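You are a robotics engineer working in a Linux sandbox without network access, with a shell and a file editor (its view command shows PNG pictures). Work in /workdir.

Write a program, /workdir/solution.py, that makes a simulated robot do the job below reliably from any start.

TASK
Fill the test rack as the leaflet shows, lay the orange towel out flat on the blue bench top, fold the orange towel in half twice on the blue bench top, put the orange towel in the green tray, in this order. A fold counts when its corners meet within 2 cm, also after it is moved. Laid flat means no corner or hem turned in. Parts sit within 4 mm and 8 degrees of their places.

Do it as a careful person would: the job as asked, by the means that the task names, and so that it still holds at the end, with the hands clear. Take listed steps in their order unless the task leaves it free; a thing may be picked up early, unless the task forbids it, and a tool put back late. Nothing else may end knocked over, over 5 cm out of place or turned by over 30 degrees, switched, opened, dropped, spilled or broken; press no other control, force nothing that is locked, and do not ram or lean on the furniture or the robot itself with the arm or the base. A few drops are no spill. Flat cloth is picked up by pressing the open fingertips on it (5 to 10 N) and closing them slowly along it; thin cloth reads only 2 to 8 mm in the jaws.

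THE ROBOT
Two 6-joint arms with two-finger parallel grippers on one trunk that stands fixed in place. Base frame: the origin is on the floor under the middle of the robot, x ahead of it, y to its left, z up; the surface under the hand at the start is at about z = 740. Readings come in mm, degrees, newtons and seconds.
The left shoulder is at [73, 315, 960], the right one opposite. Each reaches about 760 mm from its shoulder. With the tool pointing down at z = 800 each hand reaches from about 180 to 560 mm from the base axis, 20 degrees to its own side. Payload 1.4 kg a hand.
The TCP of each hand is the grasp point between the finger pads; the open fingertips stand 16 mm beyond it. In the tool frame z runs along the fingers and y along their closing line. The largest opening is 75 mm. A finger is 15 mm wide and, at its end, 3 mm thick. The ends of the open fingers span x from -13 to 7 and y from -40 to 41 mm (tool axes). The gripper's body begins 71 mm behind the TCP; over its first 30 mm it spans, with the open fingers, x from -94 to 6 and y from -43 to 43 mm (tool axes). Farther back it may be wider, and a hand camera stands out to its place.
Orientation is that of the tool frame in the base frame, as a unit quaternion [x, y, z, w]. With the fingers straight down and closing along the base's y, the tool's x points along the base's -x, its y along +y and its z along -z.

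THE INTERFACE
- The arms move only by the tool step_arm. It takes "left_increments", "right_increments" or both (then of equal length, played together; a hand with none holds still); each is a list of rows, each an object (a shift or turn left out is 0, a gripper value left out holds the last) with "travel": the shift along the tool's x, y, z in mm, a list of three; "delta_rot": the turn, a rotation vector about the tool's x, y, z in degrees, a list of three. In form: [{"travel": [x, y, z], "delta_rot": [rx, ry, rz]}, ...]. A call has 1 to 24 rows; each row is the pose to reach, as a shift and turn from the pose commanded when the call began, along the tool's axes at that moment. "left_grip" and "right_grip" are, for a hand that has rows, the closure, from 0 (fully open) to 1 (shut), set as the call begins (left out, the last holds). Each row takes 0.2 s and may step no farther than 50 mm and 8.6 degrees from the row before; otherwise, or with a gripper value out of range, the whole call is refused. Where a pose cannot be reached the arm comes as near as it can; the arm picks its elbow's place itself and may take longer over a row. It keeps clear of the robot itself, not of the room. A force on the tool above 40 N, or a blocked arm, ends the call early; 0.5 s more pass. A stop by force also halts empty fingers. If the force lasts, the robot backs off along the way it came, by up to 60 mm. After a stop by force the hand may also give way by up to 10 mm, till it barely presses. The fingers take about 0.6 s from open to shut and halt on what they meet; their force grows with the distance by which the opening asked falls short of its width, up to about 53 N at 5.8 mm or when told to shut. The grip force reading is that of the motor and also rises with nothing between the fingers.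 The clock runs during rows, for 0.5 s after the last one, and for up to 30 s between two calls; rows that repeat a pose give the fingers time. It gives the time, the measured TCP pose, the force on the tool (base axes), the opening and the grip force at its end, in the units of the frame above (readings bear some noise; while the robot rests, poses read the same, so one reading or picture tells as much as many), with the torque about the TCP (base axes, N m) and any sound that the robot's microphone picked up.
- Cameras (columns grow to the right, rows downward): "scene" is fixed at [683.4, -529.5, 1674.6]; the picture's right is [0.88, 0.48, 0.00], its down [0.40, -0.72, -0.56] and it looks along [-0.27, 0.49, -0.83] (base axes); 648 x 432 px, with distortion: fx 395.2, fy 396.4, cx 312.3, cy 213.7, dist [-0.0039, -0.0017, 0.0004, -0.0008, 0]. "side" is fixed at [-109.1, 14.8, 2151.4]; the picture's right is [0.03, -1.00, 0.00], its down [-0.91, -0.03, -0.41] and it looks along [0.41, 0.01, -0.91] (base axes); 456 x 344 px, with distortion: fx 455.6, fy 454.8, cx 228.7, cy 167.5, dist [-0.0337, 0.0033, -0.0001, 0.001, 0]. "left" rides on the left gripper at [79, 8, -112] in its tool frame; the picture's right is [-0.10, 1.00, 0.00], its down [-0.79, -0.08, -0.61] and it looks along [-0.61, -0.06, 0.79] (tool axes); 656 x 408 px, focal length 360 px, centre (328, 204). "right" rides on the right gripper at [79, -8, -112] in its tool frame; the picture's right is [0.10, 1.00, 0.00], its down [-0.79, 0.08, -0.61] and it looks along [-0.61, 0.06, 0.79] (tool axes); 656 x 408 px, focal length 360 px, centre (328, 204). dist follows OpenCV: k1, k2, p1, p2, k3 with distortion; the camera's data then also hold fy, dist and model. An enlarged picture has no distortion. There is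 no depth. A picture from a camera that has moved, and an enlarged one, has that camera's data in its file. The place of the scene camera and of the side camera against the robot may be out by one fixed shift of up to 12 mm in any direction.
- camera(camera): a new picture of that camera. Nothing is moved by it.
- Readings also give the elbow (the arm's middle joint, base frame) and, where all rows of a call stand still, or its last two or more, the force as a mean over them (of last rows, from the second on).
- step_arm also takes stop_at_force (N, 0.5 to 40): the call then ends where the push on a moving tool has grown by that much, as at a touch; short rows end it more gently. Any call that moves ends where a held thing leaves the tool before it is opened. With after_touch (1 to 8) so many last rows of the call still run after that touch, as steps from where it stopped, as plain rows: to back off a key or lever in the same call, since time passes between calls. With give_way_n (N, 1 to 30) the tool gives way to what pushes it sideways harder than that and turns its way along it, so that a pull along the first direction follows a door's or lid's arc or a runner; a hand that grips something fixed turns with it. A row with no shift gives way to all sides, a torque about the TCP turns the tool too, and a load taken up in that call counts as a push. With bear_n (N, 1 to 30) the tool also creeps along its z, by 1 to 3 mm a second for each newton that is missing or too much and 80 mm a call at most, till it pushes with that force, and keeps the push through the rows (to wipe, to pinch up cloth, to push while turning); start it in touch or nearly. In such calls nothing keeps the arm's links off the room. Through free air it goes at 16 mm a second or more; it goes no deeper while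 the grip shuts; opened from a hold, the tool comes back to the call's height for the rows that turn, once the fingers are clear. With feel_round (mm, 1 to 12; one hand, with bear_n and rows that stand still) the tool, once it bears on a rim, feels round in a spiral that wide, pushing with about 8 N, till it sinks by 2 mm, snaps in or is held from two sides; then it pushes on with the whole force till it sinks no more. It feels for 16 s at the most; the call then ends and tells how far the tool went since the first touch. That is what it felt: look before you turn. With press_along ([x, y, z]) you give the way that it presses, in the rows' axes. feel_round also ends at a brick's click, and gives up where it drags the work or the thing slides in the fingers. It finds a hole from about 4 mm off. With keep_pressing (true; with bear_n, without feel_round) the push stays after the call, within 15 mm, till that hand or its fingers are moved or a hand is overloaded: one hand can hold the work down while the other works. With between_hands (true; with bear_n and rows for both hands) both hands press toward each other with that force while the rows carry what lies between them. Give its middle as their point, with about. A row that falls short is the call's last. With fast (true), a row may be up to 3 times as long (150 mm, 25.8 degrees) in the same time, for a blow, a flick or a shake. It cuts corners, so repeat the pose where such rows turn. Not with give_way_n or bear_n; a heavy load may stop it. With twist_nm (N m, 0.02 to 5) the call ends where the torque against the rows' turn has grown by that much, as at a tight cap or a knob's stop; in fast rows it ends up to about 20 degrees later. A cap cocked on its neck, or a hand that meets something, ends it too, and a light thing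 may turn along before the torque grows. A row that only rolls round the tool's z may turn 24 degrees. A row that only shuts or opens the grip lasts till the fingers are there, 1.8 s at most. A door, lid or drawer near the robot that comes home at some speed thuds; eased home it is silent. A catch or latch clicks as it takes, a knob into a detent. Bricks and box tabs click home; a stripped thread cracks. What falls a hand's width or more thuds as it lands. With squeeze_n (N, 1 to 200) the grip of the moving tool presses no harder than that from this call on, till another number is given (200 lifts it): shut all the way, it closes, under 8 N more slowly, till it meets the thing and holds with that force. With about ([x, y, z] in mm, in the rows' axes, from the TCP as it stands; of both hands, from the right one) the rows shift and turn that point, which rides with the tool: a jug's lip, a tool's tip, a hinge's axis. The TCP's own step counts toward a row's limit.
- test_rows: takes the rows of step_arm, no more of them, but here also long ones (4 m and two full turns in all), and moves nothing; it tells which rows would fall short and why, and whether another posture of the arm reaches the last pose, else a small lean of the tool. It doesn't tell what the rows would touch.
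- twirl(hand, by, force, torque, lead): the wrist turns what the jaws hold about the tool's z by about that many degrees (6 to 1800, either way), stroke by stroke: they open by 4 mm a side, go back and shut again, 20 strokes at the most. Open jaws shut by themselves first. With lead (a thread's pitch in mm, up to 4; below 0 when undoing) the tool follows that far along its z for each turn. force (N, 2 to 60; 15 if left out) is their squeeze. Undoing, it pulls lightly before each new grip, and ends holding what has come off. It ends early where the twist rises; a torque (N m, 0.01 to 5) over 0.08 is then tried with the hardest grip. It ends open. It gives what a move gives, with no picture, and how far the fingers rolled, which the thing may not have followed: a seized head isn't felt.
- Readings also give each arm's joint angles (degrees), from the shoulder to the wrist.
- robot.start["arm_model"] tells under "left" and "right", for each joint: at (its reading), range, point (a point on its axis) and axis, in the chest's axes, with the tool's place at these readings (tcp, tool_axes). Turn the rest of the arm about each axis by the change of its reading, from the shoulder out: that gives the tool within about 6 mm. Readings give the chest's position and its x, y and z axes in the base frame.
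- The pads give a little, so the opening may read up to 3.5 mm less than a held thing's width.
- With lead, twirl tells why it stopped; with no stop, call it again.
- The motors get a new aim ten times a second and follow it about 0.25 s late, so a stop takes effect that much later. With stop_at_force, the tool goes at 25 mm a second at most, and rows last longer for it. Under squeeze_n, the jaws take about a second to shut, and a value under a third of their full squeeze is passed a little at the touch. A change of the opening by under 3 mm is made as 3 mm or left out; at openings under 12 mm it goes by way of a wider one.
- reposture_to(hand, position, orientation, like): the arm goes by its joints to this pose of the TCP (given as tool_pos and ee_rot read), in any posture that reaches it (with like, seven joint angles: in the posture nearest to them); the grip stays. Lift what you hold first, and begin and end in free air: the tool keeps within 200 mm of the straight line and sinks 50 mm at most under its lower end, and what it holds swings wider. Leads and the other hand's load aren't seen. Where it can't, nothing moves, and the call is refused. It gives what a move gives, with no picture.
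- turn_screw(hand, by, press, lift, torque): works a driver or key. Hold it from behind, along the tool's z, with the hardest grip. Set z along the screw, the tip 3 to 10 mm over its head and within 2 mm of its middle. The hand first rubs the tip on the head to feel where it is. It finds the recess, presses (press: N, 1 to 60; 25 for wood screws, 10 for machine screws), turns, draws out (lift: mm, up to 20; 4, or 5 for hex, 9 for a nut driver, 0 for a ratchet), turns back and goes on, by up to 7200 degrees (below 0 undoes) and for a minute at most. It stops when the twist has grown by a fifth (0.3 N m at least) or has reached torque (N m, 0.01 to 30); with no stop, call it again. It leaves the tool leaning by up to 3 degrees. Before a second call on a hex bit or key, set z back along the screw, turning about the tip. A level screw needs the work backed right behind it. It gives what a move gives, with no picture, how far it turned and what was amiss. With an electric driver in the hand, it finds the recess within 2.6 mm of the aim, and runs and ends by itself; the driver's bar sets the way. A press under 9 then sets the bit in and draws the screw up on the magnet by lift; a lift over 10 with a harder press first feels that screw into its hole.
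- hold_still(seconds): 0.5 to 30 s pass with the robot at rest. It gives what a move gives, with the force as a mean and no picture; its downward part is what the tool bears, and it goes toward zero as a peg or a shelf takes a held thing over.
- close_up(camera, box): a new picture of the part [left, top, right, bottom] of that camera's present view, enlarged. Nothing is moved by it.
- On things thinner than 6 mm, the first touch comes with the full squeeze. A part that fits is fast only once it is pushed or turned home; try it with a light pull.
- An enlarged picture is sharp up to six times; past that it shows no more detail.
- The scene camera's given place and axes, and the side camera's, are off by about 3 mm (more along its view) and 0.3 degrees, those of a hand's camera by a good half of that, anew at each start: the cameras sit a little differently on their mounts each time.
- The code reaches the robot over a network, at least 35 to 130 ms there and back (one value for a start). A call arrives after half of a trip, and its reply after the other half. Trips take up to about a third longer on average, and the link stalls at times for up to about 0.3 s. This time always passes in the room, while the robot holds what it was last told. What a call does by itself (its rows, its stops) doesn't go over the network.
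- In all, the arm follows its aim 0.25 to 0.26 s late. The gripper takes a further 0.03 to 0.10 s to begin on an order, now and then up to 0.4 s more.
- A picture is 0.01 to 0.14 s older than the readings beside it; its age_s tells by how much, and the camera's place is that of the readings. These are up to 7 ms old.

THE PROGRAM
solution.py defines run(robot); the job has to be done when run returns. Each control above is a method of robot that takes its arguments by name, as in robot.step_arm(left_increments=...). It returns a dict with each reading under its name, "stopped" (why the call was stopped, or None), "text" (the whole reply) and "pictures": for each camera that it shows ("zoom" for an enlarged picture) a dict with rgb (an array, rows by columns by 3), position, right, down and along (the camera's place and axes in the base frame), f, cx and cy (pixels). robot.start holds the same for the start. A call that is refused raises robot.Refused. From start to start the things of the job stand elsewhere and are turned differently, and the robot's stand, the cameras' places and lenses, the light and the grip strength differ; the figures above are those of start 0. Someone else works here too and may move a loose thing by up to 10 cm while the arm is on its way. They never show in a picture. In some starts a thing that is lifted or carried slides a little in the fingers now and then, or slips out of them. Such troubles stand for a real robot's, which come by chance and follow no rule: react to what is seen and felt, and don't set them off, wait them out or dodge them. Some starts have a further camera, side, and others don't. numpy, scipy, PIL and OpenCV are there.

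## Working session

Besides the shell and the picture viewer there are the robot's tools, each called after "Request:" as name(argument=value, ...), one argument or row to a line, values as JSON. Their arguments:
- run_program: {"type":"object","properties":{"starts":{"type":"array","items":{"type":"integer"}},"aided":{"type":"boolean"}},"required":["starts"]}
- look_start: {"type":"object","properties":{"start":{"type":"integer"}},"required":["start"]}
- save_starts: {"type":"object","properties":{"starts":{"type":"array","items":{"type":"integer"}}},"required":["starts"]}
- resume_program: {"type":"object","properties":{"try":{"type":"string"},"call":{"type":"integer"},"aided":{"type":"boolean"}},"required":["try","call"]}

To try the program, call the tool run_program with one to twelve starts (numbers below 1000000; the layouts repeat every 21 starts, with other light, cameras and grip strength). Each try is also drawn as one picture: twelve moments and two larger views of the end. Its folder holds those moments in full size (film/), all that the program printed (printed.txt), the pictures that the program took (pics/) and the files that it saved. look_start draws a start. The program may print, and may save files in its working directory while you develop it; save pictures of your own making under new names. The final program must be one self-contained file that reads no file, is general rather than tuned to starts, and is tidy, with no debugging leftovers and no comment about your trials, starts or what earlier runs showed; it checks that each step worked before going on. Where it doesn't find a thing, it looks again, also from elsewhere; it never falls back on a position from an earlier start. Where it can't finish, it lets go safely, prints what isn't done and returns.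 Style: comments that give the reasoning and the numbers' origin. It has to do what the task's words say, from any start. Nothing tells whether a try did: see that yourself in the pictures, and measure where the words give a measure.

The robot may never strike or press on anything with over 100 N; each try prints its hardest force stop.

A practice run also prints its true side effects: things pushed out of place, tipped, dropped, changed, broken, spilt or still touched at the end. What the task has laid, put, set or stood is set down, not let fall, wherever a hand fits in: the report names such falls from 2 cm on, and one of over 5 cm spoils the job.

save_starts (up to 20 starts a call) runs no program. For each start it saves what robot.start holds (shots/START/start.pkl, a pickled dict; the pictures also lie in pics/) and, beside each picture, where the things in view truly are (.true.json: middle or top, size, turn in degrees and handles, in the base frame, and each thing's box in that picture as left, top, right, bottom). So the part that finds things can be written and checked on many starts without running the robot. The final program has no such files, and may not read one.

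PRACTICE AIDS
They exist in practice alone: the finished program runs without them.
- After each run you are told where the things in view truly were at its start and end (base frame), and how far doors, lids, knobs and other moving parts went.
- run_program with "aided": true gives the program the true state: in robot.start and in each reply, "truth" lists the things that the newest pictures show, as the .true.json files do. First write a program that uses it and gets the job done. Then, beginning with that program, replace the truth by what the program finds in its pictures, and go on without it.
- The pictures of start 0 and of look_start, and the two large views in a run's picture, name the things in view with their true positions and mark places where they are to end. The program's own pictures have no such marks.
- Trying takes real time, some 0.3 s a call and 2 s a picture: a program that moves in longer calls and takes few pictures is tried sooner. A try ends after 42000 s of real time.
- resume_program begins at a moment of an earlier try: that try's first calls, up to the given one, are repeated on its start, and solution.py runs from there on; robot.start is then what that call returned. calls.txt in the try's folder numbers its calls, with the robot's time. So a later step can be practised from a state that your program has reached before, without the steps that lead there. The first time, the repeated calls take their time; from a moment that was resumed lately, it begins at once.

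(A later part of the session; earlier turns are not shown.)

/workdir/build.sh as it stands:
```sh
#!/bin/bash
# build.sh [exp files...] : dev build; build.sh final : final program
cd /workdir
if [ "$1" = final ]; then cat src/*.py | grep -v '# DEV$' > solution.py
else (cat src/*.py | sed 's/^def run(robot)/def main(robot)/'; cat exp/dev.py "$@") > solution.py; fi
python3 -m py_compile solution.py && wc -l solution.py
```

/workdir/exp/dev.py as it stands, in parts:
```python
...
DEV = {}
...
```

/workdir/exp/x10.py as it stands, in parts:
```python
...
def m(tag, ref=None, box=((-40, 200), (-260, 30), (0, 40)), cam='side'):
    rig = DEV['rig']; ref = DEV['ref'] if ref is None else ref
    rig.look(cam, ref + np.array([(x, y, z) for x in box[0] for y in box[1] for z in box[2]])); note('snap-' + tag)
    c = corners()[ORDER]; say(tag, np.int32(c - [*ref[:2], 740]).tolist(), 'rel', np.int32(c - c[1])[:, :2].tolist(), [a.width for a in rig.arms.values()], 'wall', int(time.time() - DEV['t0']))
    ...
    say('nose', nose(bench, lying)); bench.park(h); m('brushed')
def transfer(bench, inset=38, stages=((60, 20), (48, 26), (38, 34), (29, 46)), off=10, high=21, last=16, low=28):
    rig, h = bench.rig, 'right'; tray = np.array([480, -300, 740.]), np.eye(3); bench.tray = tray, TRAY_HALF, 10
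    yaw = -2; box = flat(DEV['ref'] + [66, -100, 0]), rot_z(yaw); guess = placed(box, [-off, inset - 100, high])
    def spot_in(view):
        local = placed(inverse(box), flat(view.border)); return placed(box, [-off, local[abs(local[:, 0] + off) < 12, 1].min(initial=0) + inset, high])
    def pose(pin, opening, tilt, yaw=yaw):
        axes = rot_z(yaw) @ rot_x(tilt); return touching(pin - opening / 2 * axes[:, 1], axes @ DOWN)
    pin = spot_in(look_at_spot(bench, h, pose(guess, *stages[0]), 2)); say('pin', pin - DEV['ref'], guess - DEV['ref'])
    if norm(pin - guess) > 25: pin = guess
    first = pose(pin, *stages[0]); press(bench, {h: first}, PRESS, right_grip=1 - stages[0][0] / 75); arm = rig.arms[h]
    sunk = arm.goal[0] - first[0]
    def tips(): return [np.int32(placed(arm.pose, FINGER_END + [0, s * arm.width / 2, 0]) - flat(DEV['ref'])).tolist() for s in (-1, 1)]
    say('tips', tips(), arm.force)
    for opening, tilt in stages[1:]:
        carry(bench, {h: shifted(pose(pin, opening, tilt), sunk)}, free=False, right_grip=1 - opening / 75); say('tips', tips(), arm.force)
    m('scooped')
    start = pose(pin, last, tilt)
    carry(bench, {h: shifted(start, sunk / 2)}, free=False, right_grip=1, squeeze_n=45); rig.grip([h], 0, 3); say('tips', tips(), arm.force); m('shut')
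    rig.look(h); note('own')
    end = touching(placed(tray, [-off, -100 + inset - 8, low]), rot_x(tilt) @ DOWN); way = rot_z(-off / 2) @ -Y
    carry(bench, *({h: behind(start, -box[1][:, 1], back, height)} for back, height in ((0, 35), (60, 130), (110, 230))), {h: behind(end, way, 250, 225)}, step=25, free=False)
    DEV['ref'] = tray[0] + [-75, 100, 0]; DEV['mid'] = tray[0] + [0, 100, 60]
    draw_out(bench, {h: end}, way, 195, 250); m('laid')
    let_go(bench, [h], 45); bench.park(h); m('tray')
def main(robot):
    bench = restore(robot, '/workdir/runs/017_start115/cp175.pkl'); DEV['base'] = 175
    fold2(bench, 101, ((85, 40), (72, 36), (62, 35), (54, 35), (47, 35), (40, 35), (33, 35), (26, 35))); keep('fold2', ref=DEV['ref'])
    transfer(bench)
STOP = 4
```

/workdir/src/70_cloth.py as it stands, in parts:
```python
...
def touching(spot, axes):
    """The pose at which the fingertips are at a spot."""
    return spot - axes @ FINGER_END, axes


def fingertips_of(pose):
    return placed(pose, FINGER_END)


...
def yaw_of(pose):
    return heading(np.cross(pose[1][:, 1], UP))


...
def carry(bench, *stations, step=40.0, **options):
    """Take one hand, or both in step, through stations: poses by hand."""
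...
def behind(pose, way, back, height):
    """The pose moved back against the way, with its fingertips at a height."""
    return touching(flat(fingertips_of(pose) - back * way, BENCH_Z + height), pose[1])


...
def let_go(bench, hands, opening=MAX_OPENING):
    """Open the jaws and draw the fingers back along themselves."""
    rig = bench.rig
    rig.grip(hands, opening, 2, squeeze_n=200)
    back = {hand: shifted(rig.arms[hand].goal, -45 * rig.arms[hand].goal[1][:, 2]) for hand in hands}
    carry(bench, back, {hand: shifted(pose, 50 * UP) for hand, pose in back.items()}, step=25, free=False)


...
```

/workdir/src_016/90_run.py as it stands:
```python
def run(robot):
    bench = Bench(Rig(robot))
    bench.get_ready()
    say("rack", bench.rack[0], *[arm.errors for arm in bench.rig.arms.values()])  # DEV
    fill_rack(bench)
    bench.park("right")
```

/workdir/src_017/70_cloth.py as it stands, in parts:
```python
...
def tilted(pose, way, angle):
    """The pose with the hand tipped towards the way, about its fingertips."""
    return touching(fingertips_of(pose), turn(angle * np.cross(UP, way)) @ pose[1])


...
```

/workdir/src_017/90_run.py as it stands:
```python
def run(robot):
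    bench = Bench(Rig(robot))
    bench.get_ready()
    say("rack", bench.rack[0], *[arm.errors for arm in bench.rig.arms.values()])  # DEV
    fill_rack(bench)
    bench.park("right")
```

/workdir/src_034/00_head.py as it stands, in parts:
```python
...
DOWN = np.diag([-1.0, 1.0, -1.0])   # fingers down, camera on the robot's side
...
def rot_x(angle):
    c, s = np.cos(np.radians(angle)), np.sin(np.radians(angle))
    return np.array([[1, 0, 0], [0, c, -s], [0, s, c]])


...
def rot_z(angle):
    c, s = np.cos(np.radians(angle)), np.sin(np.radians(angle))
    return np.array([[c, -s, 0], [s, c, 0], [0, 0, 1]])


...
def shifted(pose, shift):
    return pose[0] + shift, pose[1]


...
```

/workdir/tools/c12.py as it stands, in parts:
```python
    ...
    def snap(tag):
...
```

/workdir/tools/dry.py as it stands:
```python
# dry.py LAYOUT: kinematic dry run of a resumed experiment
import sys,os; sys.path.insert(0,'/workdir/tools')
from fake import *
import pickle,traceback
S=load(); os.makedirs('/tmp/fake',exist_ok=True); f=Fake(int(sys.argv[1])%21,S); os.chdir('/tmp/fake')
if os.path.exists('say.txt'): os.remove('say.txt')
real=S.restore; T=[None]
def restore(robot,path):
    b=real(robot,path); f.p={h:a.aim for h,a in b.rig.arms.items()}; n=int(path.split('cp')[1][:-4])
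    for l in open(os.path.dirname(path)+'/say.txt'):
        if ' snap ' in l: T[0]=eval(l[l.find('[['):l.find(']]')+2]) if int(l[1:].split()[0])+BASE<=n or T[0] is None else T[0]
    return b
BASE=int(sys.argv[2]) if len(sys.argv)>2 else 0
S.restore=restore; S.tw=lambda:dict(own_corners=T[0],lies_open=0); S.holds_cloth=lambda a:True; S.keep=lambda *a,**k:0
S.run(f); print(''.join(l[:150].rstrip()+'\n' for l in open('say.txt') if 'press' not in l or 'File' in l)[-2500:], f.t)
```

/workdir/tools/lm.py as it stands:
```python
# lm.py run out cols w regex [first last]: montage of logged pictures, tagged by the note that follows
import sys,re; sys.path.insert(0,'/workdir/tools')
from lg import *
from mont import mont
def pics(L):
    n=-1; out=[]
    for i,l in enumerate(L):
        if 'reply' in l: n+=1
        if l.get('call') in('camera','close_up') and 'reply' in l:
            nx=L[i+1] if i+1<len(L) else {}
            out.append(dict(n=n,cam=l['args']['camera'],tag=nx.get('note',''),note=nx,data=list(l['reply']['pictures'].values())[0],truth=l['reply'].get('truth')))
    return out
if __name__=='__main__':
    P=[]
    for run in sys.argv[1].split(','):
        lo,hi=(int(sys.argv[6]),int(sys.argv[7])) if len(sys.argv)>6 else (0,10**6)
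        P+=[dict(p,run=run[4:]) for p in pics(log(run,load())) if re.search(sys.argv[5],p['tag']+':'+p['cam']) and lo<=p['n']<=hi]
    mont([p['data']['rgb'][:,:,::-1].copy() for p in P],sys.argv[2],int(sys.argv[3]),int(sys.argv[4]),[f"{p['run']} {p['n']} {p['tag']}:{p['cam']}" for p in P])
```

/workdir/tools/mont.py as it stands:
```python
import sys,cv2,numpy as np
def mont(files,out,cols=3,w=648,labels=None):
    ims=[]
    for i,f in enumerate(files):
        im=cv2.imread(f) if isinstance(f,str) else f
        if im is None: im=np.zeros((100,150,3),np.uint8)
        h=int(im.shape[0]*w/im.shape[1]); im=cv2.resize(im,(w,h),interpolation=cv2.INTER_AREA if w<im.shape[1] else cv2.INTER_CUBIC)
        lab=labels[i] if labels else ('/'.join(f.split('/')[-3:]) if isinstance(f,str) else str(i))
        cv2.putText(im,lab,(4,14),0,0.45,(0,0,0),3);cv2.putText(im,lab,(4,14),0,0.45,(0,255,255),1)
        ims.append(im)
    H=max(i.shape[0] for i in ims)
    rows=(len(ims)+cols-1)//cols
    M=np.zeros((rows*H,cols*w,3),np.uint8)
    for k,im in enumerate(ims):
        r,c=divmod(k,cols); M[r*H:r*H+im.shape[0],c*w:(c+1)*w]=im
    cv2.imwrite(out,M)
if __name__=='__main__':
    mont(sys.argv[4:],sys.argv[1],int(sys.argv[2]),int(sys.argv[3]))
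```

View /workdir/v/p.png

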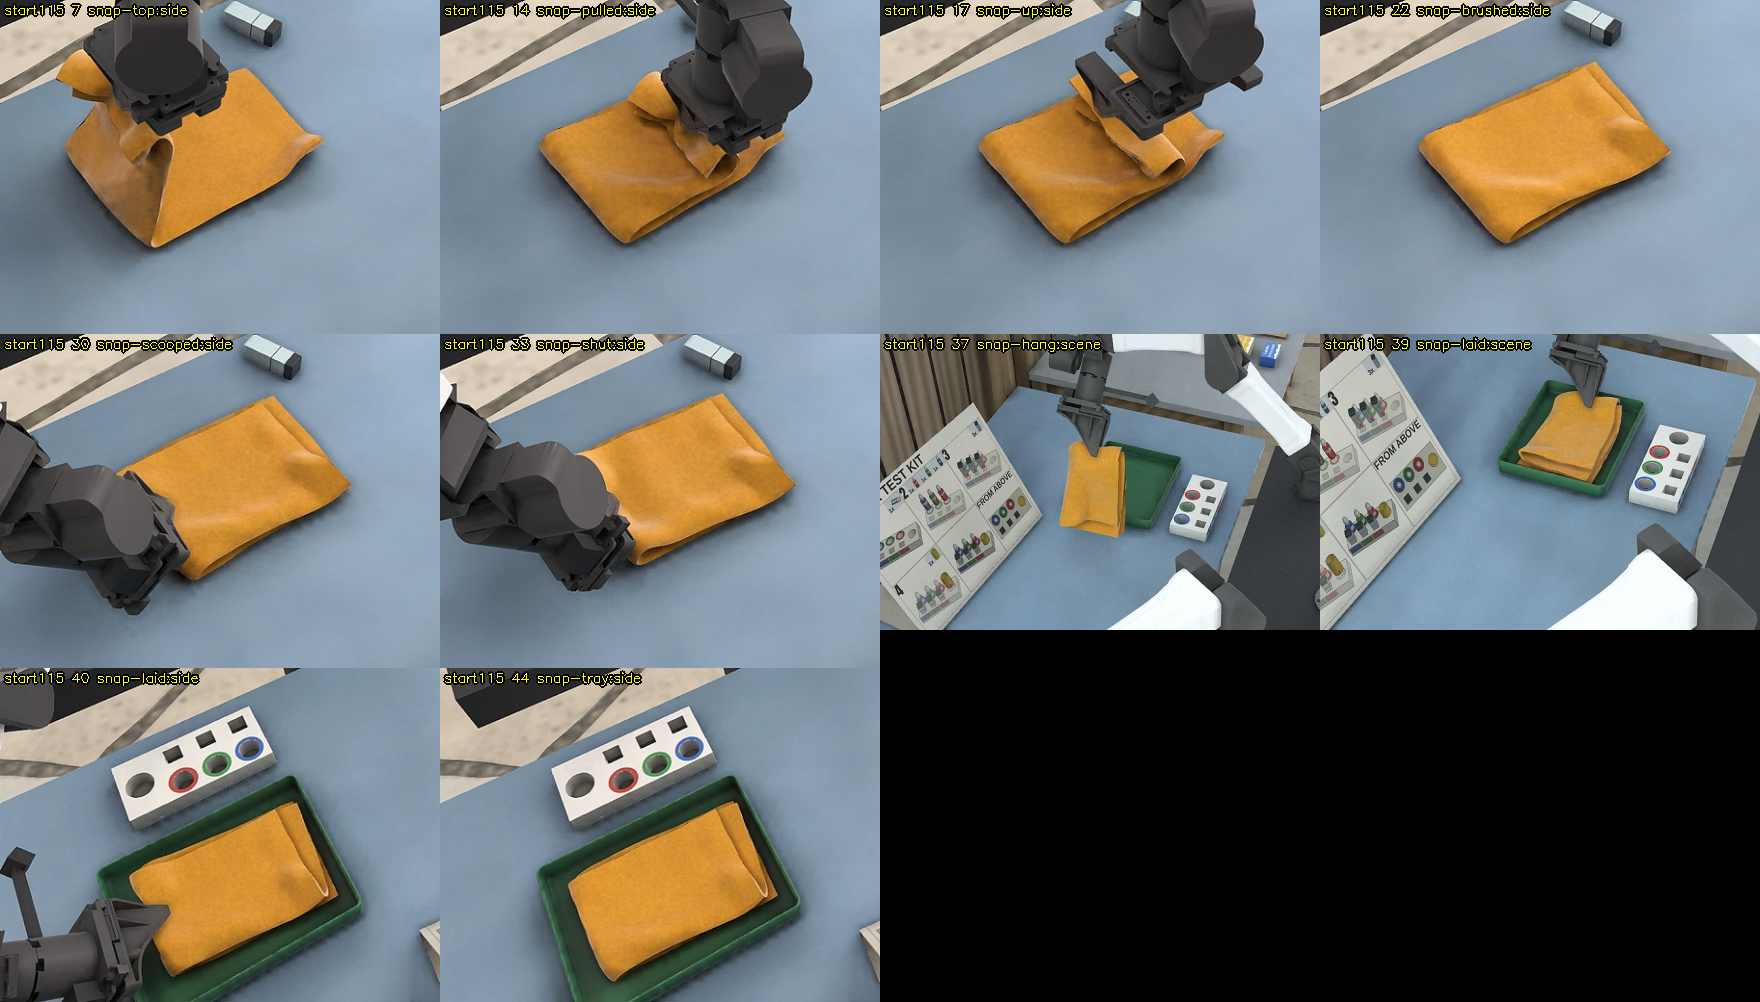

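```bash
cd /workdir
python3 - <<'EOF'
s=open('exp/x10.py').read()
s=s.replace("last=16, low=28):","last=8, low=28, hang_tilt=0, end_tilt=30):")
s=s.replace("shifted(start, sunk / 2)}","shifted(start, sunk / 4)}")
s=s.replace("rot_x(tilt) @ DOWN); way","rot_x(end_tilt) @ DOWN); way")
a=s.index("    carry(bench, *({h: behind(start, -box"); b=s.index("    let_go(bench, [h], 45)")
s=s[:a]+'''    def tilted(pose, t): return touching(fingertips_of(pose), rot_z(yaw_of(pose)) @ rot_x(t) @ DOWN)
    carry(bench, *({h: tilted(behind(start, -box[1][:, 1], back, height), t)} for back, height, t in ((0, 35, tilt), (60, 130, 30), (110, 230, hang_tilt))), {h: tilted(behind(end, way, 250, 225), hang_tilt)}, step=25, free=False)
    DEV['ref'] = tray[0] + [-75, 100, 0]; DEV['mid'] = tray[0] + [0, 100, 60]; snap('hang')
    for lo, hi in ((0, 0.3), (0.37, 0.65), (0.72, 1)):
        carry(bench, *({h: tilted(behind(end, way, 220 * (1 - part), 195 - (195 - low) * part * (0.35 + 0.65 * part)), hang_tilt + (end_tilt - hang_tilt) * max(0, 2 * part - 1))} for part in np.linspace(lo, hi, 5)), step=30, free=False); m('laid')
'''+s[b:]
s=s.replace("((85, 40), (72, 36), (62, 35), (54, 35), (47, 35), (40, 35), (33, 35), (26, 35))","((80, 38), (75, 36), (70, 35), (65, 35), (60, 35), (55, 35))").replace("STOP = 4","STOP = 7").replace("    transfer(bench)","    transfer(bench, off=28)")
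open('exp/x10.py','w').write(s)
EOF
./build.sh exp/t6.py exp/x10.py; cd tools; python3 dry.py 115 2>&1 | tail -4 | cut -c1-120
```

```text
2631 solution.py
[53 83s] laid [[-85, 492, 3], [-93, 492, 8], [-109, 97, 7], [-96, 96, 3]] rel [[8, 0], [0, 0], [-16, -395], [-3, -396]] 
[55 85s] laid [[-85, 492, 3], [-93, 492, 8], [-109, 97, 7], [-96, 96, 3]] rel [[8, 0], [0, 0], [-16, -395], [-3, -396]] 
[59 92s] tray [[-85, 492, 3], [-93, 492, 8], [-109, 97, 7], [-96, 96, 3]] rel [[8, 0], [0, 0], [-16, -395], [-3, -396]] 
 91.80000000000003
```

Request:
resume_program(
  try="017_start115",
  call=175,
  aided=true,
)

```text
start 115: the program ran to its end; ended at 443 s after 49 calls; force stops 0; side effects: kit acidity on the floor; kit vial on the floor; kit ammonia on the floor; kit nitrite on the floor; kit vial on the floor; kit cup on the floor; picture: runs/039_start115/film.png
truly, at the start (base frame, mm): acidity test bottle middle [225.0, 126.0, 776.0], turned -117.0 degrees; sample vial middle [259.0, 460.0, 770.0], turned 159.0 degrees; ammonia test bottle middle [340.0, 409.0, 776.0], turned -32.0 degrees; sample vial middle [253.0, 317.0, 770.0], turned 8.0 degrees; nitrite test bottle middle [441.0, 515.0, 776.0], turned 59.0 degrees; sample vial middle [461.0, 207.0, 770.0], turned 161.0 degrees; sample cup middle [351.0, 296.0, 765.0], turned 107.0 degrees; orange towel middle [511.0, 342.0, 761.0], its own corners [[515.0, 373.0, 743.0], [585.0, 258.0, 743.0], [536.0, 230.0, 759.0], [428.0, 428.0, 743.0]], 29% lying open; blue bench top top [565.0, 40.0, 740.0], turned -90.0 degrees; green tray top [480.0, -300.0, 744.0], turned -90.0 degrees; test rack middle [295.0, -280.0, 754.0], turned -90.0 degrees; towel tray middle [480.0, -300.0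, 755.0], turned -90.0 degrees
truly, at the end (base frame, mm): sample vial middle [256.0, 318.0, 750.0], turned 23.0 degrees; orange towel middle [471.0, -299.0, 756.0], its own corners [[408.0, -211.0, 747.0], [405.0, -221.0, 766.0], [406.0, -197.0, 757.0], [403.0, -204.0, 750.0]], 27% lying open; blue bench top top [565.0, 40.0, 740.0], turned -90.0 degrees; green tray top [480.0, -300.0, 744.0], turned -90.0 degrees; test rack middle [295.0, -280.0, 754.0], turned -90.0 degrees; towel tray middle [480.0, -300.0, 755.0], turned -90.0 degrees
```

```bash
cd /workdir; cut -c1-230 runs/039_start115/say.txt; cd tools; python3 lm.py 039_start115 /workdir/v/p.png 4 440 'snap-(br|sh|ha|la|tr)'
```

```text
[3 370s]   press [('left', 15.0, 20, array([-1.4,  1.1,  7.8]))]
[4 373s]   closed [('left', 7.4, 43.2)]
[7 379s] top [[0, -15, 3], [-8, -16, 8], [19, -243, 153], [18, -227, 122]] rel [[8, 1], [0, 0], [27, -227], [26, -211]] [7.2, 56.3] wall 188
[9 382s] nose 202.5
[11 384s] pull 80 38 nose 201.0 [ 68.8 -80.3  36.2] [[8, 0, 3], [0, 0, 8], [21, -116, 48], [24, -109, 26]]
[13 386s] pull 75 36 nose 198.5 [ 68.8 -75.4  33.9] [[7, 0, 3], [-1, 0, 8], [21, -111, 46], [24, -105, 26]]
[15 387s] pull 70 35 nose 195.2 [ 69.2 -70.8  32.6] [[6, 2, 3], [-2, 1, 8], [21, -106, 45], [25, -101, 26]]
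[16 387s] pulled [[6, 2, 3], [-2, 1, 8], [21, -106, 45], [25, -101, 26]] rel [[8, 1], [0, 0], [23, -108], [27, -103]] [7.2, 56.3] wall 319
[19 391s] up [[6, 2, 3], [-2, 1, 8], [10, -99, 57], [20, -97, 26]] rel [[8, 1], [0, 0], [12, -101], [22, -99]] [75.1, 56.3] wall 334
[22 398s] nose 193.0
[24 401s] brushed [[6, 2, 3], [-2, 1, 8], [5, 9, 15], [11, -8, 22]] rel [[8, 1], [0, 0], [7, 8], [13, -10]] [0.0, 56.3] wall 376
[24 401s] CHECKPOINT fold2
[27 408s] pin [  36.3 -148.9   11. ] [  35.9 -161.    11. ]
[28 412s]   press [('right', 18.3, 17, array([-1.6, -3.2, 11.8]))]
[28 412s] tips [[32, -205, 2], [34, -149, 22]] [-1.6 -3.2 11.8]
[29 414s] tips [[34, -200, 3], [36, -156, 24]] [ 3.3 -0.5  8.7]
[30 415s] tips [[39, -188, 4], [41, -157, 25]] [ 2.7 -4.   9.4]
[31 417s] tips [[46, -170, 3], [47, -151, 25]] [-0.2 -5.8 10.8]
[32 417s] scooped [[4, -1, 3], [-4, -2, 8], [3, 4, 15], [8, -14, 21]] rel [[8, 1], [0, 0], [7, 7], [12, -12]] [0.0, 29.0] wall 475
[34 420s] tips [[42, -148, 18], [42, -143, 24]] [ 0.1 -0.9 -2.3]
[35 420s] shut [[9, 12, 3], [1, 11, 8], [8, 18, 15], [12, -1, 22]] rel [[8, 1], [0, 0], [7, 7], [11, -13]] [0.0, 7.9] wall 515
[39 428s] snap hang [[485, -124, 780], [484, -84, 818], [480, -89, 785], [472, -111, 783]] 0.09 w [0.0, 7.6] wall 608
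[41 431s] laid [[38, 28, 3], [27, 43, 3], [29, 59, 4], [30, 51, 32]] rel [[11, -15], [0, 0], [2, 16], [3, 8]] [0.0, 7.6] wall 632
[43 433s] laid [[4, -8, 7], [-1, -1, 11], [1, 8, 17], [3, -13, 25]] rel [[5, -7], [0, 0], [2, 9], [4, -12]] [0.0, 7.6] wall 651
[45 436s] laid [[3, -11, 7], [-2, -4, 11], [1, 3, 17], [0, -22, 26]] rel [[5, -7], [0, 0], [3, 7], [2, -18]] [0.0, 7.4] wall 671
[49 443s] tray [[3, -11, 7], [-2, -4, 10], [1, 3, 17], [0, -21, 26]] rel [[5, -7], [0, 0], [3, 7], [2, -17]] [0.0, 45.4] wall 692
```

View /workdir/v/p.png

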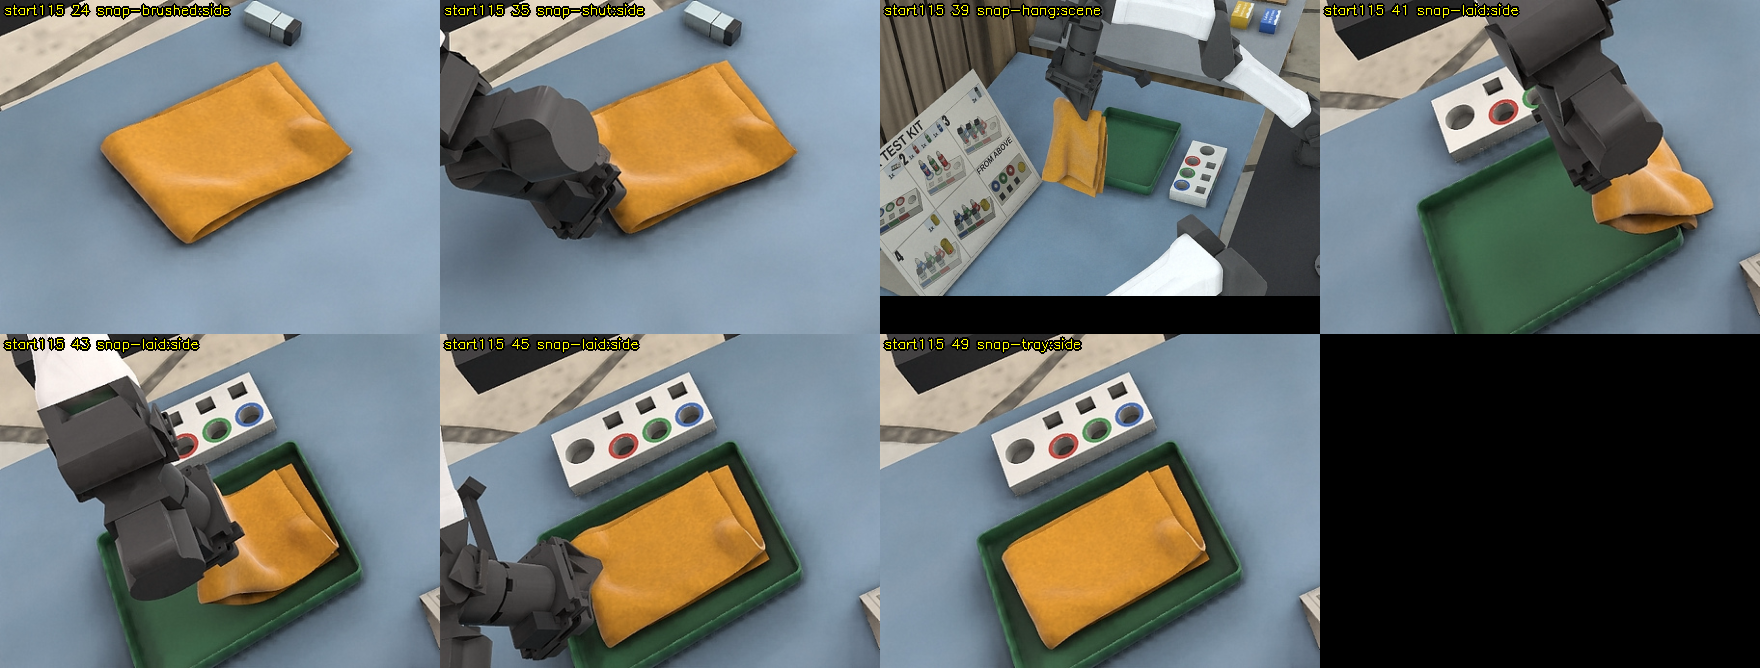

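```bash
cd /workdir; ls; wc -l src/* exp/t6.py exp/x10.py; cat build.sh; cat src/85_fold.py
```

```text
__pycache__
build.sh
exp
pics
runs
shots
solution.py
src
src_016
src_017
src_034
start0
tools
v
   171 src/00_head.py
   257 src/10_vision.py
   284 src/20_motion.py
    66 src/30_calibrate.py
   149 src/40_items.py
   360 src/50_bench.py
   279 src/60_rack.py
   400 src/70_cloth.py
   252 src/80_towel.py
   169 src/85_fold.py
    64 src/90_run.py
    37 exp/t6.py
    58 exp/x10.py
  2546 total
#!/bin/bash
# build.sh [exp files...] : dev build; build.sh final : final program
cd /workdir
if [ "$1" = final ]; then cat src/*.py | grep -v '# DEV$' > solution.py
else (cat src/*.py | sed 's/^def run(robot)/def main(robot)/'; cat exp/dev.py "$@") > solution.py; fi
python3 -m py_compile solution.py && wc -l solution.py
# ------------------------------------------------------------------ folding

def steady_poses(bench, hand, *stations, tilt=0.0):
    """Poses for the spot and yaw of a pinch and of the stations after it, all with the
    same least lean that reaches them: a change of lean on the way would twist the towel.
    A tilt takes the hand to its right."""
    arm = bench.rig.arms[hand]
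    for lean in range(0, 45, 2):
        poses = [touching(spot, rot_z(yaw) @ rot_x(tilt) @ tool_axes(0, lean)) for spot, yaw in stations]
        needed = poses + [shifted(poses[0], -give(hand, poses[0], PRESS) * UP), look_from(poses[0])]
        if all(arm.reaches(pose, 1.5) for pose in needed):
            return poses
    raise Trouble(f"the {hand} hand can't reach the towel where it lies")


def check_unmoved(shift):
    if norm(shift) > 25:
        raise Trouble("the towel is not where it was seen")


def hem_spot(outline, first, second):
    """The spot 22 mm inside the middle of a short hem, which may be bowed, and the yaw
    that faces the towel.  The hem's corners are near two points, given clockwise.
    The far half will be the lower layer, which has the longer way round as it is laid."""
    first, second = outline.tip(first)[0], outline.tip(second)[0]
    along, middle = unit(second - first), (first + second) / 2 + [DEV["shift"], 0]
    inward = along[::-1] * [1, -1]
    hem = outline.border[norm(outline.border - middle) < 60]
    if not len(hem):
        raise Trouble("the towel's hem is not straight")
    hem = hem[abs((hem - middle) @ along).argmin()]
    say("hem", first, second, "bow", round((hem - middle) @ inward), "true", np.int32(tw()["own_corners"]).tolist())  # DEV
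    return flat(middle + ((hem - middle) @ inward + 22) * inward, BENCH_Z + LAYER), heading(inward)


def fold_lengthwise(bench, place, outline):
    """Lift the flat towel by the middles of its short hems and lay it down with the fold
    ahead.  Its own weight brings the corners together.  The strip is laid far enough to
    the left for the left hand to reach its right end."""
    spots, poses, ends = {}, {}, {}
    for hand, corners in zip(SIDE, outline.corners().reshape(2, 2, 2)):
        view = look_at_spot(bench, hand, *steady_poses(bench, hand, hem_spot(outline, *corners)))
        spot, yaw = hem_spot(view, *corners)
        check_unmoved(spot - hem_spot(outline, *corners)[0])
        spots[hand] = spot, yaw + DEV["skew"]
    gap = norm(spots["left"][0] - spots["right"][0]) + 4
    for hand, side in SIDE.items():
        end = flat([place[0] + 20, max(place[1], 95) + side * gap / 2], BENCH_Z + 20)
        poses[hand], ends[hand] = steady_poses(bench, hand, spots[hand], (end, -90 * side))
    if len(pinch(bench, poses, 56)) < 2:
        raise Trouble("the hands do not catch the towel's hems")
    hang(bench, ends, X, 135, 190, step=20)
    draw_out(bench, ends, X, 135, 190)
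    let_go(bench, list(SIDE), 56)
    return look_over(bench, 2)


def arch(start, end, parts):
    """Stations of the left hand on a half ellipse, 120 mm high.  That is lower than the
    half strip is long, so the other half is never lifted."""
    return [{"left": shifted(blend(start, end, (1 - np.cos(angle)) / 2), 120 * np.sin(angle) * UP)}
            for angle in np.pi * parts]


def fold_across(bench, place, outline):
    """Turn the strip's right end over onto its left end, like a page.

    The hand stays upright, so the end arrives rolled back under the fingers.  Brushed
    open, its corners lie 93 mm beyond them and 43 mm to their side (measured in pictures)."""
    rig = bench.rig
    lying, _, _, seen = flat(outline.corners(), BENCH_Z + 2 * LAYER)
    yaw = heading(lying - seen) - 90
    across, along, _ = rot_z(yaw).T
    view = look_at_spot(bench, "left", *steady_poses(bench, "left", (seen + 10 * (across + along), yaw)), 3)
    turning = flat(view.tip(seen[:2])[0], BENCH_Z + 2 * LAYER)
    check_unmoved(turning - seen)
    say("turning", seen[:2], turning[:2], "true", np.int32(tw()["own_corners"]).tolist())  # DEV
    shear = 0.55 * DEV["skew"]
    to_end = 70 * across - (DEV["short"] + shear / 2) * along + 34 * UP
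    # The pleat in the jaws draws the strip along by about 20 mm.
    start, end = steady_poses(bench, "left", (turning + 70 * across + (34 + shear / 2) * along, yaw),
                              (lying - 20 * along + to_end, yaw))
    if not pinch(bench, {"left": start}, 56, 9) or rig.arms["left"].width < THICK - 0.5:
        raise Trouble("the left hand does not catch both layers")
    carry(bench, *arch(start, end, np.linspace(0.05, 0.6, 11)), step=30, free=False)
    # Turned a little, the camera sees where the lying end has got to.
    top = rig.arms["left"].goal
    carry(bench, {"left": touching(fingertips_of(top), rot_z(20) @ top[1])}, free=False)
    before = lying  # DEV
    lying = flat(Outline(bench, 3).add(rig.look("left"), in_the_open=True).tip(lying[:2])[0], BENCH_Z + 2 * LAYER)
    note("top")  # DEV
    say("lying", before[:2], lying[:2], "true", np.int32(tw()["own_corners"]).tolist())  # DEV
    end = touching(lying + to_end, end[1])
    for tries_left in (2, 1, 0):
        carry(bench, *arch(start, end, np.linspace(0.6, 1, 9)), step=30, free=False)
        seen = (flat(Outline(bench, 6).add(rig.look("left"), in_the_open=True).border) - lying) @ rot_z(yaw)
        note("end")  # DEV
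        miss = -seen[abs(seen[:, 0] - 70) < 10, 1].min(initial=0) - 203 - shear
        say("half", round(miss + 203 + shear), "miss", round(miss), "true", np.int32(tw()["own_corners"]).tolist())  # DEV
        if abs(miss) < 8 or not tries_left:
            break
        carry(bench, *arch(start, end, np.linspace(1, 0.6, 7)), step=30, free=False)
        end = shifted(end, np.clip(miss, -15, 15) * along)
    check_pinch(rig, ["left"])
    say("tip", fingertips_of(rig.arms["left"].pose) - fingertips_of(end), rig.arms["left"].width)  # DEV
    rig.grip(["left"], MAX_OPENING, 2, squeeze_n=200)
    carry(bench, {"left": shifted(end, 35 * UP)}, free=False)
    snap("hook")  # DEV
    # The four layers are 24 mm high, the rolled end 40 to 48 mm.
    carry(bench, {"left": behind(end, along, 48, 80)}, free=False, left_grip=1)
    carry(bench, *({"left": behind(end, along, back, height)} for back, height in (
        (45, 27), (-25, 29), (-55, 60), (-55, 140))), step=15, free=False)
    DEV["lying"] = lying  # DEV
    return look_over(bench, 4)


def move_packet(bench, place, outline):
    """Take the packet by its second fold and lay it down in the tray, with that fold leading.

    The hand tilts so that one finger is on the packet and the other on the bench, 8 mm
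    beyond it: that catches all layers.  It grips 20 mm off the middle towards the open
    side, where the layers could otherwise slide apart."""
    if not see_tray(bench):
        raise Trouble("the tray is not to be seen")
    tray, tilt, opening = bench.tray[0], 20, 60
    box, way = outline.rectangle()[0], -tray[1][:, 1]

    def spot_in(view):
        local = placed(inverse(box), flat(view.border))
        fold = local[abs(local[:, 0] + 20) < 12, 1].min(initial=0)
        return placed(box, [-20, fold - 8, 0] + opening / 2 * rot_x(tilt)[:, 1]), heading(box[1][:, 0])

    spot = spot_in(look_at_spot(bench, "right", *steady_poses(bench, "right", spot_in(outline), tilt=tilt), 4))
    check_unmoved(spot[0] - spot_in(outline)[0])
    say("nose", spot_in(outline)[0], spot[0])  # DEV
    start, end = steady_poses(bench, "right", spot, (placed(tray, [-22, -66, 34]), heading(tray[1][:, 0])), tilt=tilt)
    if not pinch(bench, {"right": start}, opening):
        raise Trouble("the right hand does not catch the folded towel")
    DEV["mid"] = tray[0] + [0, 100, 60]  # DEV
    # It is peeled off the bench, not dragged, so that the layers stay as they lie.
    carry(bench, *({"right": behind(start, -box[1][:, 1], back, height)} for back, height in ((60, 130), (110, 230))),
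          {"right": behind(end, way, 270, 225)}, step=25, free=False)
    draw_out(bench, {"right": end}, way, 195, 270)
    let_go(bench, ["right"], 45)
    see_tray(bench)
    return look_over(bench, 6)


def has_shape(outline, sides, slack):
    """Whether the towel fills a rectangle with about these sides that lies across the robot's front."""
    box, seen = outline.rectangle()
    return ((abs(seen - sides) < slack).all() and abs(heading(box[1][:, 0])) < 25
            and outline.share * TOWEL.prod() > 0.84 * seen.prod())


def is_strip(bench, outline):
    """The fold is round and the strip comes to lie bowed, which makes it wider than half the towel."""
    return has_shape(outline, [155, 402], [15, 15])


def is_packet(bench, outline):
    return has_shape(outline, [156, 208], [18, 18]) and bench.tray_distance(flat(outline.cells)).min() > 20


def is_in_tray(bench, outline):
    inside = abs(placed(inverse(bench.tray[0]), flat(outline.border))[:, :2]) < TRAY_HALF
    return has_shape(outline, [156, 208], [20, 20]) and inside.all()
```

```bash
cd /workdir; cat exp/x10.py; cat exp/t6.py; cat src/90_run.py
```

```text
ORDER = [0, 3, 2, 1]
def m(tag, ref=None, box=((-40, 200), (-260, 30), (0, 40)), cam='side'):
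    rig = DEV['rig']; ref = DEV['ref'] if ref is None else ref
    rig.look(cam, ref + np.array([(x, y, z) for x in box[0] for y in box[1] for z in box[2]])); note('snap-' + tag)
    c = corners()[ORDER]; say(tag, np.int32(c - [*ref[:2], 740]).tolist(), 'rel', np.int32(c - c[1])[:, :2].tolist(), [a.width for a in rig.arms.values()], 'wall', int(time.time() - DEV['t0']))
def nose(bench, lying, hand='left', row=70):
    p = bench.rig.look(hand); note('own'); G = lying + flat(grid((row - 20, row + 21), (-260, -150), 0.5), 5)
    o = sample(p.colours['orange'], p.project(G)) > 0.5
    return round(float(np.median(260 - 0.5 * o.argmax(1))), 1)
def fold2(bench, short=101, pulls=()):
    rig, h, c = bench.rig, 'left', corners()[ORDER]; lying = flat(c[1], 750); across, along = X, Y; DEV['ref'] = lying
    to_end = lambda short, z=44: 70 * across - short * along + (z - 10) * UP
    start, end = steady_poses(bench, h, (flat([c[2, 0], c[2:, 1].mean()], 750) + 70 * across + 34 * along, 0), (lying - 20 * along + to_end(short), 0))
    bench.travel(h, shifted(start, 60 * UP), 75); pinch(bench, {h: start}, 56, 9)
    carry(bench, *arch(start, end, np.linspace(0.05, 0.6, 11)), step=30, free=False); m('top')
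    c = corners()[ORDER]; DEV['ref'] = lying = flat([c[1, 0], c[:2, 1].mean()], 750)
    end = touching(lying + to_end(short), end[1])
    carry(bench, *arch(start, end, np.linspace(0.6, 1, 9)), step=30, free=False); first = nose(bench, lying); say('nose', first)
    for s, z in pulls:
        carry(bench, {h: touching(lying + to_end(s, z), end[1])}, step=15, free=False); now = nose(bench, lying)
        say('pull', s, z, 'nose', now, fingertips_of(rig.arms[h].pose) - flat(lying), np.int32(corners()[ORDER] - flat(lying)).tolist())
        if first - now > STOP: break
    m('pulled'); rig.grip([h], 75, 2, squeeze_n=200)
    carry(bench, {h: behind(rig.arms[h].goal, along, 0, 80)}, free=False); m('up')
    carry(bench, {h: behind(end, along, 48, 80)}, free=False, left_grip=1)
    carry(bench, *({h: behind(end, along, back, height)} for back, height in ((45, 27), (-35, 29), (-65, 60), (-65, 140))), step=15, free=False)
    say('nose', nose(bench, lying)); bench.park(h); m('brushed')
def transfer(bench, inset=38, stages=((60, 20), (48, 26), (38, 34), (29, 46)), off=10, high=21, last=8, low=28, hang_tilt=0, end_tilt=30):
    rig, h = bench.rig, 'right'; tray = np.array([480, -300, 740.]), np.eye(3); bench.tray = tray, TRAY_HALF, 10
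    yaw = -2; box = flat(DEV['ref'] + [66, -100, 0]), rot_z(yaw); guess = placed(box, [-off, inset - 100, high])
    def spot_in(view):
        local = placed(inverse(box), flat(view.border)); return placed(box, [-off, local[abs(local[:, 0] + off) < 12, 1].min(initial=0) + inset, high])
    def pose(pin, opening, tilt, yaw=yaw):
        axes = rot_z(yaw) @ rot_x(tilt); return touching(pin - opening / 2 * axes[:, 1], axes @ DOWN)
    pin = spot_in(look_at_spot(bench, h, pose(guess, *stages[0]), 2)); say('pin', pin - DEV['ref'], guess - DEV['ref'])
    if norm(pin - guess) > 25: pin = guess
    first = pose(pin, *stages[0]); press(bench, {h: first}, PRESS, right_grip=1 - stages[0][0] / 75); arm = rig.arms[h]
    sunk = arm.goal[0] - first[0]
    def tips(): return [np.int32(placed(arm.pose, FINGER_END + [0, s * arm.width / 2, 0]) - flat(DEV['ref'])).tolist() for s in (-1, 1)]
    say('tips', tips(), arm.force)
    for opening, tilt in stages[1:]:
        carry(bench, {h: shifted(pose(pin, opening, tilt), sunk)}, free=False, right_grip=1 - opening / 75); say('tips', tips(), arm.force)
    m('scooped')
    start = pose(pin, last, tilt)
    carry(bench, {h: shifted(start, sunk / 4)}, free=False, right_grip=1, squeeze_n=45); rig.grip([h], 0, 3); say('tips', tips(), arm.force); m('shut')
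    rig.look(h); note('own')
    end = touching(placed(tray, [-off, -100 + inset - 8, low]), rot_x(end_tilt) @ DOWN); way = rot_z(-off / 2) @ -Y
    def tilted(pose, t): return touching(fingertips_of(pose), rot_z(yaw_of(pose)) @ rot_x(t) @ DOWN)
    carry(bench, *({h: tilted(behind(start, -box[1][:, 1], back, height), t)} for back, height, t in ((0, 35, tilt), (60, 130, 30), (110, 230, hang_tilt))), {h: tilted(behind(end, way, 250, 225), hang_tilt)}, step=25, free=False)
    DEV['ref'] = tray[0] + [-75, 100, 0]; DEV['mid'] = tray[0] + [0, 100, 60]; snap('hang')
    for lo, hi in ((0, 0.3), (0.37, 0.65), (0.72, 1)):
        carry(bench, *({h: tilted(behind(end, way, 220 * (1 - part), 195 - (195 - low) * part * (0.35 + 0.65 * part)), hang_tilt + (end_tilt - hang_tilt) * max(0, 2 * part - 1))} for part in np.linspace(lo, hi, 5)), step=30, free=False); m('laid')
    let_go(bench, [h], 45); bench.park(h); m('tray')
def main(robot):
    bench = restore(robot, '/workdir/runs/017_start115/cp175.pkl'); DEV['base'] = 175
    fold2(bench, 101, ((80, 38), (75, 36), (70, 35), (65, 35), (60, 35), (55, 35))); keep('fold2', ref=DEV['ref'])
    transfer(bench, off=28)
STOP = 7

import os, random
R = random.Random(os.urandom(4)); DEV.update(limit=6600, shift=3, skew=16, short=103)
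def choose(done): return {}
def corners(): return np.array(tw()['own_corners'])
def stack():
    "corners bottom to top, from their mean; distances"
    c = corners(); c = c[np.argsort(c[:, 2])]; d = norm(c[:, None, :2] - c[:, :2]); o = corners()[:, :2]
    return 'stack', np.int32(c - [*c[:, :2].mean(0), 740]).tolist(), 'cyc', np.int32(norm(o - np.roll(o, -1, 0))), 'max', round(d.max())
def pairs():
    c = corners(); out = []
    for a, b in ((0, 3), (1, 2)):
        lo, hi = sorted((c[a], c[b]), key=lambda p: p[2]); out.append(np.int32(hi - lo).tolist())
    return 'top-bottom', out
def report(bench, o, tag):
    r, sides = o.rectangle(); note('look-' + tag); snap(tag); c = corners()
    say('RECT', tag, r[0][:2], round(heading(r[1][:, 0])), sides, 'area', round(o.share, 3), 'open', tw()['lies_open'], *(('true', np.int32(norm(c - np.roll(c, -1, 0)))) if tag == 'flat' else pairs() if tag == 'fold1' else stack()))
def peek(bench, hand, point, yaws, tag):
    for yaw in yaws:
        for lean in (0, 10, 20, 28):
            pose = shifted(touching(flat(point), tool_axes(yaw, lean)), 0); pose = shifted(pose, -70 * pose[1][:, 2] + 20 * UP)
            if bench.rig.arms[hand].reaches(pose, 2) and bench.room(hand, pose) > 10:
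                bench.travel(hand, pose, 75); bench.rig.look(hand); note('peek-' + tag); bench.park(hand); return
def report_step(bench, o, done, place):
    tag = ['flat', 'fold1', 'fold2', 'tray'][done]
    DEV['done'] = (done + 1) % 4
    if done: report(bench, o, tag)
    keep(tag, o=o, place=place, lying=DEV.get('lying'))
    if done == 2: peek(bench, 'left', box_corners(*o.rectangle())[0], [-45, -20], tag)
def late(): return time.time() - DEV['t0'] > DEV['limit'] + 2200 * (DEV.get('done', 0) > 0)
def in_time(bench): return not late()
job = main
def main(robot):
    bench = job(robot)
    while not late() and len(bench.racked) == len(STEPS):
        try: do_towel(bench, [])
        except Exception as t: say('TROUBLE', t if isinstance(t, Trouble) else traceback.format_exc()[-600:]); put_down(bench, work_place(bench))
# ------------------------------------------------------------------ the job

# Each step with its check; a step starts from the towel's outline and returns the new one.
TOWEL_STEPS = [("laying the towel flat", spread_towel, lambda bench, outline: lies_flat(outline)),
               ("the first fold", fold_lengthwise, is_strip),
               ("the second fold", fold_across, is_packet),
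               ("putting the towel in the tray", move_packet, is_in_tray)]


def do_towel(bench, undone):
    """Go through the towel's steps.  One that fails is repeated if the towel still
    lies as it did before; otherwise the towel is laid out anew."""
    see_tray(bench)
    place, outline = work_place(bench), look_over(bench)
    say("place", place)  # DEV
    done = repeats = 0
    while done < len(TOWEL_STEPS):
        undone[:] = [name for name, _, _ in TOWEL_STEPS[done:]]
        if not in_time(bench):
            raise Trouble("the time is up")
        name, step, check = TOWEL_STEPS[done]
        DEV.update(mid=place + 60 * UP, **choose(done))  # DEV
        say("STEP", name, DEV["shift"], DEV["skew"], DEV["short"])  # DEV
        try:
            outline = step(bench, place, outline)
            report_step(bench, outline, done, place)  # DEV
            if not check(bench, outline):
                raise Trouble(f"{name} has not worked")
            done, repeats = done + 1, 0
        except Trouble as trouble:
            print(f"Trying again: {trouble}.")
            say("TROUBLE", trouble)  # DEV
            put_down(bench, place)
            outline, repeats = look_over(bench, 2 ** max(done - 1, 0)), repeats + 1
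            if done and (repeats > 3 or not TOWEL_STEPS[done - 1][2](bench, outline)):
                done = repeats = 0
    undone.clear()


def run(robot):
    bench, undone = Bench(Rig(robot)), ["filling the rack"] + [name for name, _, _ in TOWEL_STEPS]
    DEV.update(rig=bench.rig, t0=time.time(), bench=bench)  # DEV
    try:
        bench.get_ready()
        say("rack", bench.rack[0], *[arm.errors for arm in bench.rig.arms.values()])  # DEV
        fill_rack(bench)
        undone.pop(0)
        keep("racked")  # DEV
        do_towel(bench, undone)
        undone.append("checking the rack")
        bench.review_rack()
        if len(bench.racked) < len(STEPS):
            fill_rack(bench)
        undone.clear()
    except Trouble as trouble:
        print(f"Giving up: {trouble}.  Not done: {', '.join(undone)}.")
        say("GIVE UP", trouble)  # DEV
        with contextlib.suppress(Trouble):
            free_hands(bench)
    for hand in SIDE:
        with contextlib.suppress(Trouble):
            bench.park(hand)
    say("END", undone)  # DEV
    return bench  # DEV
```

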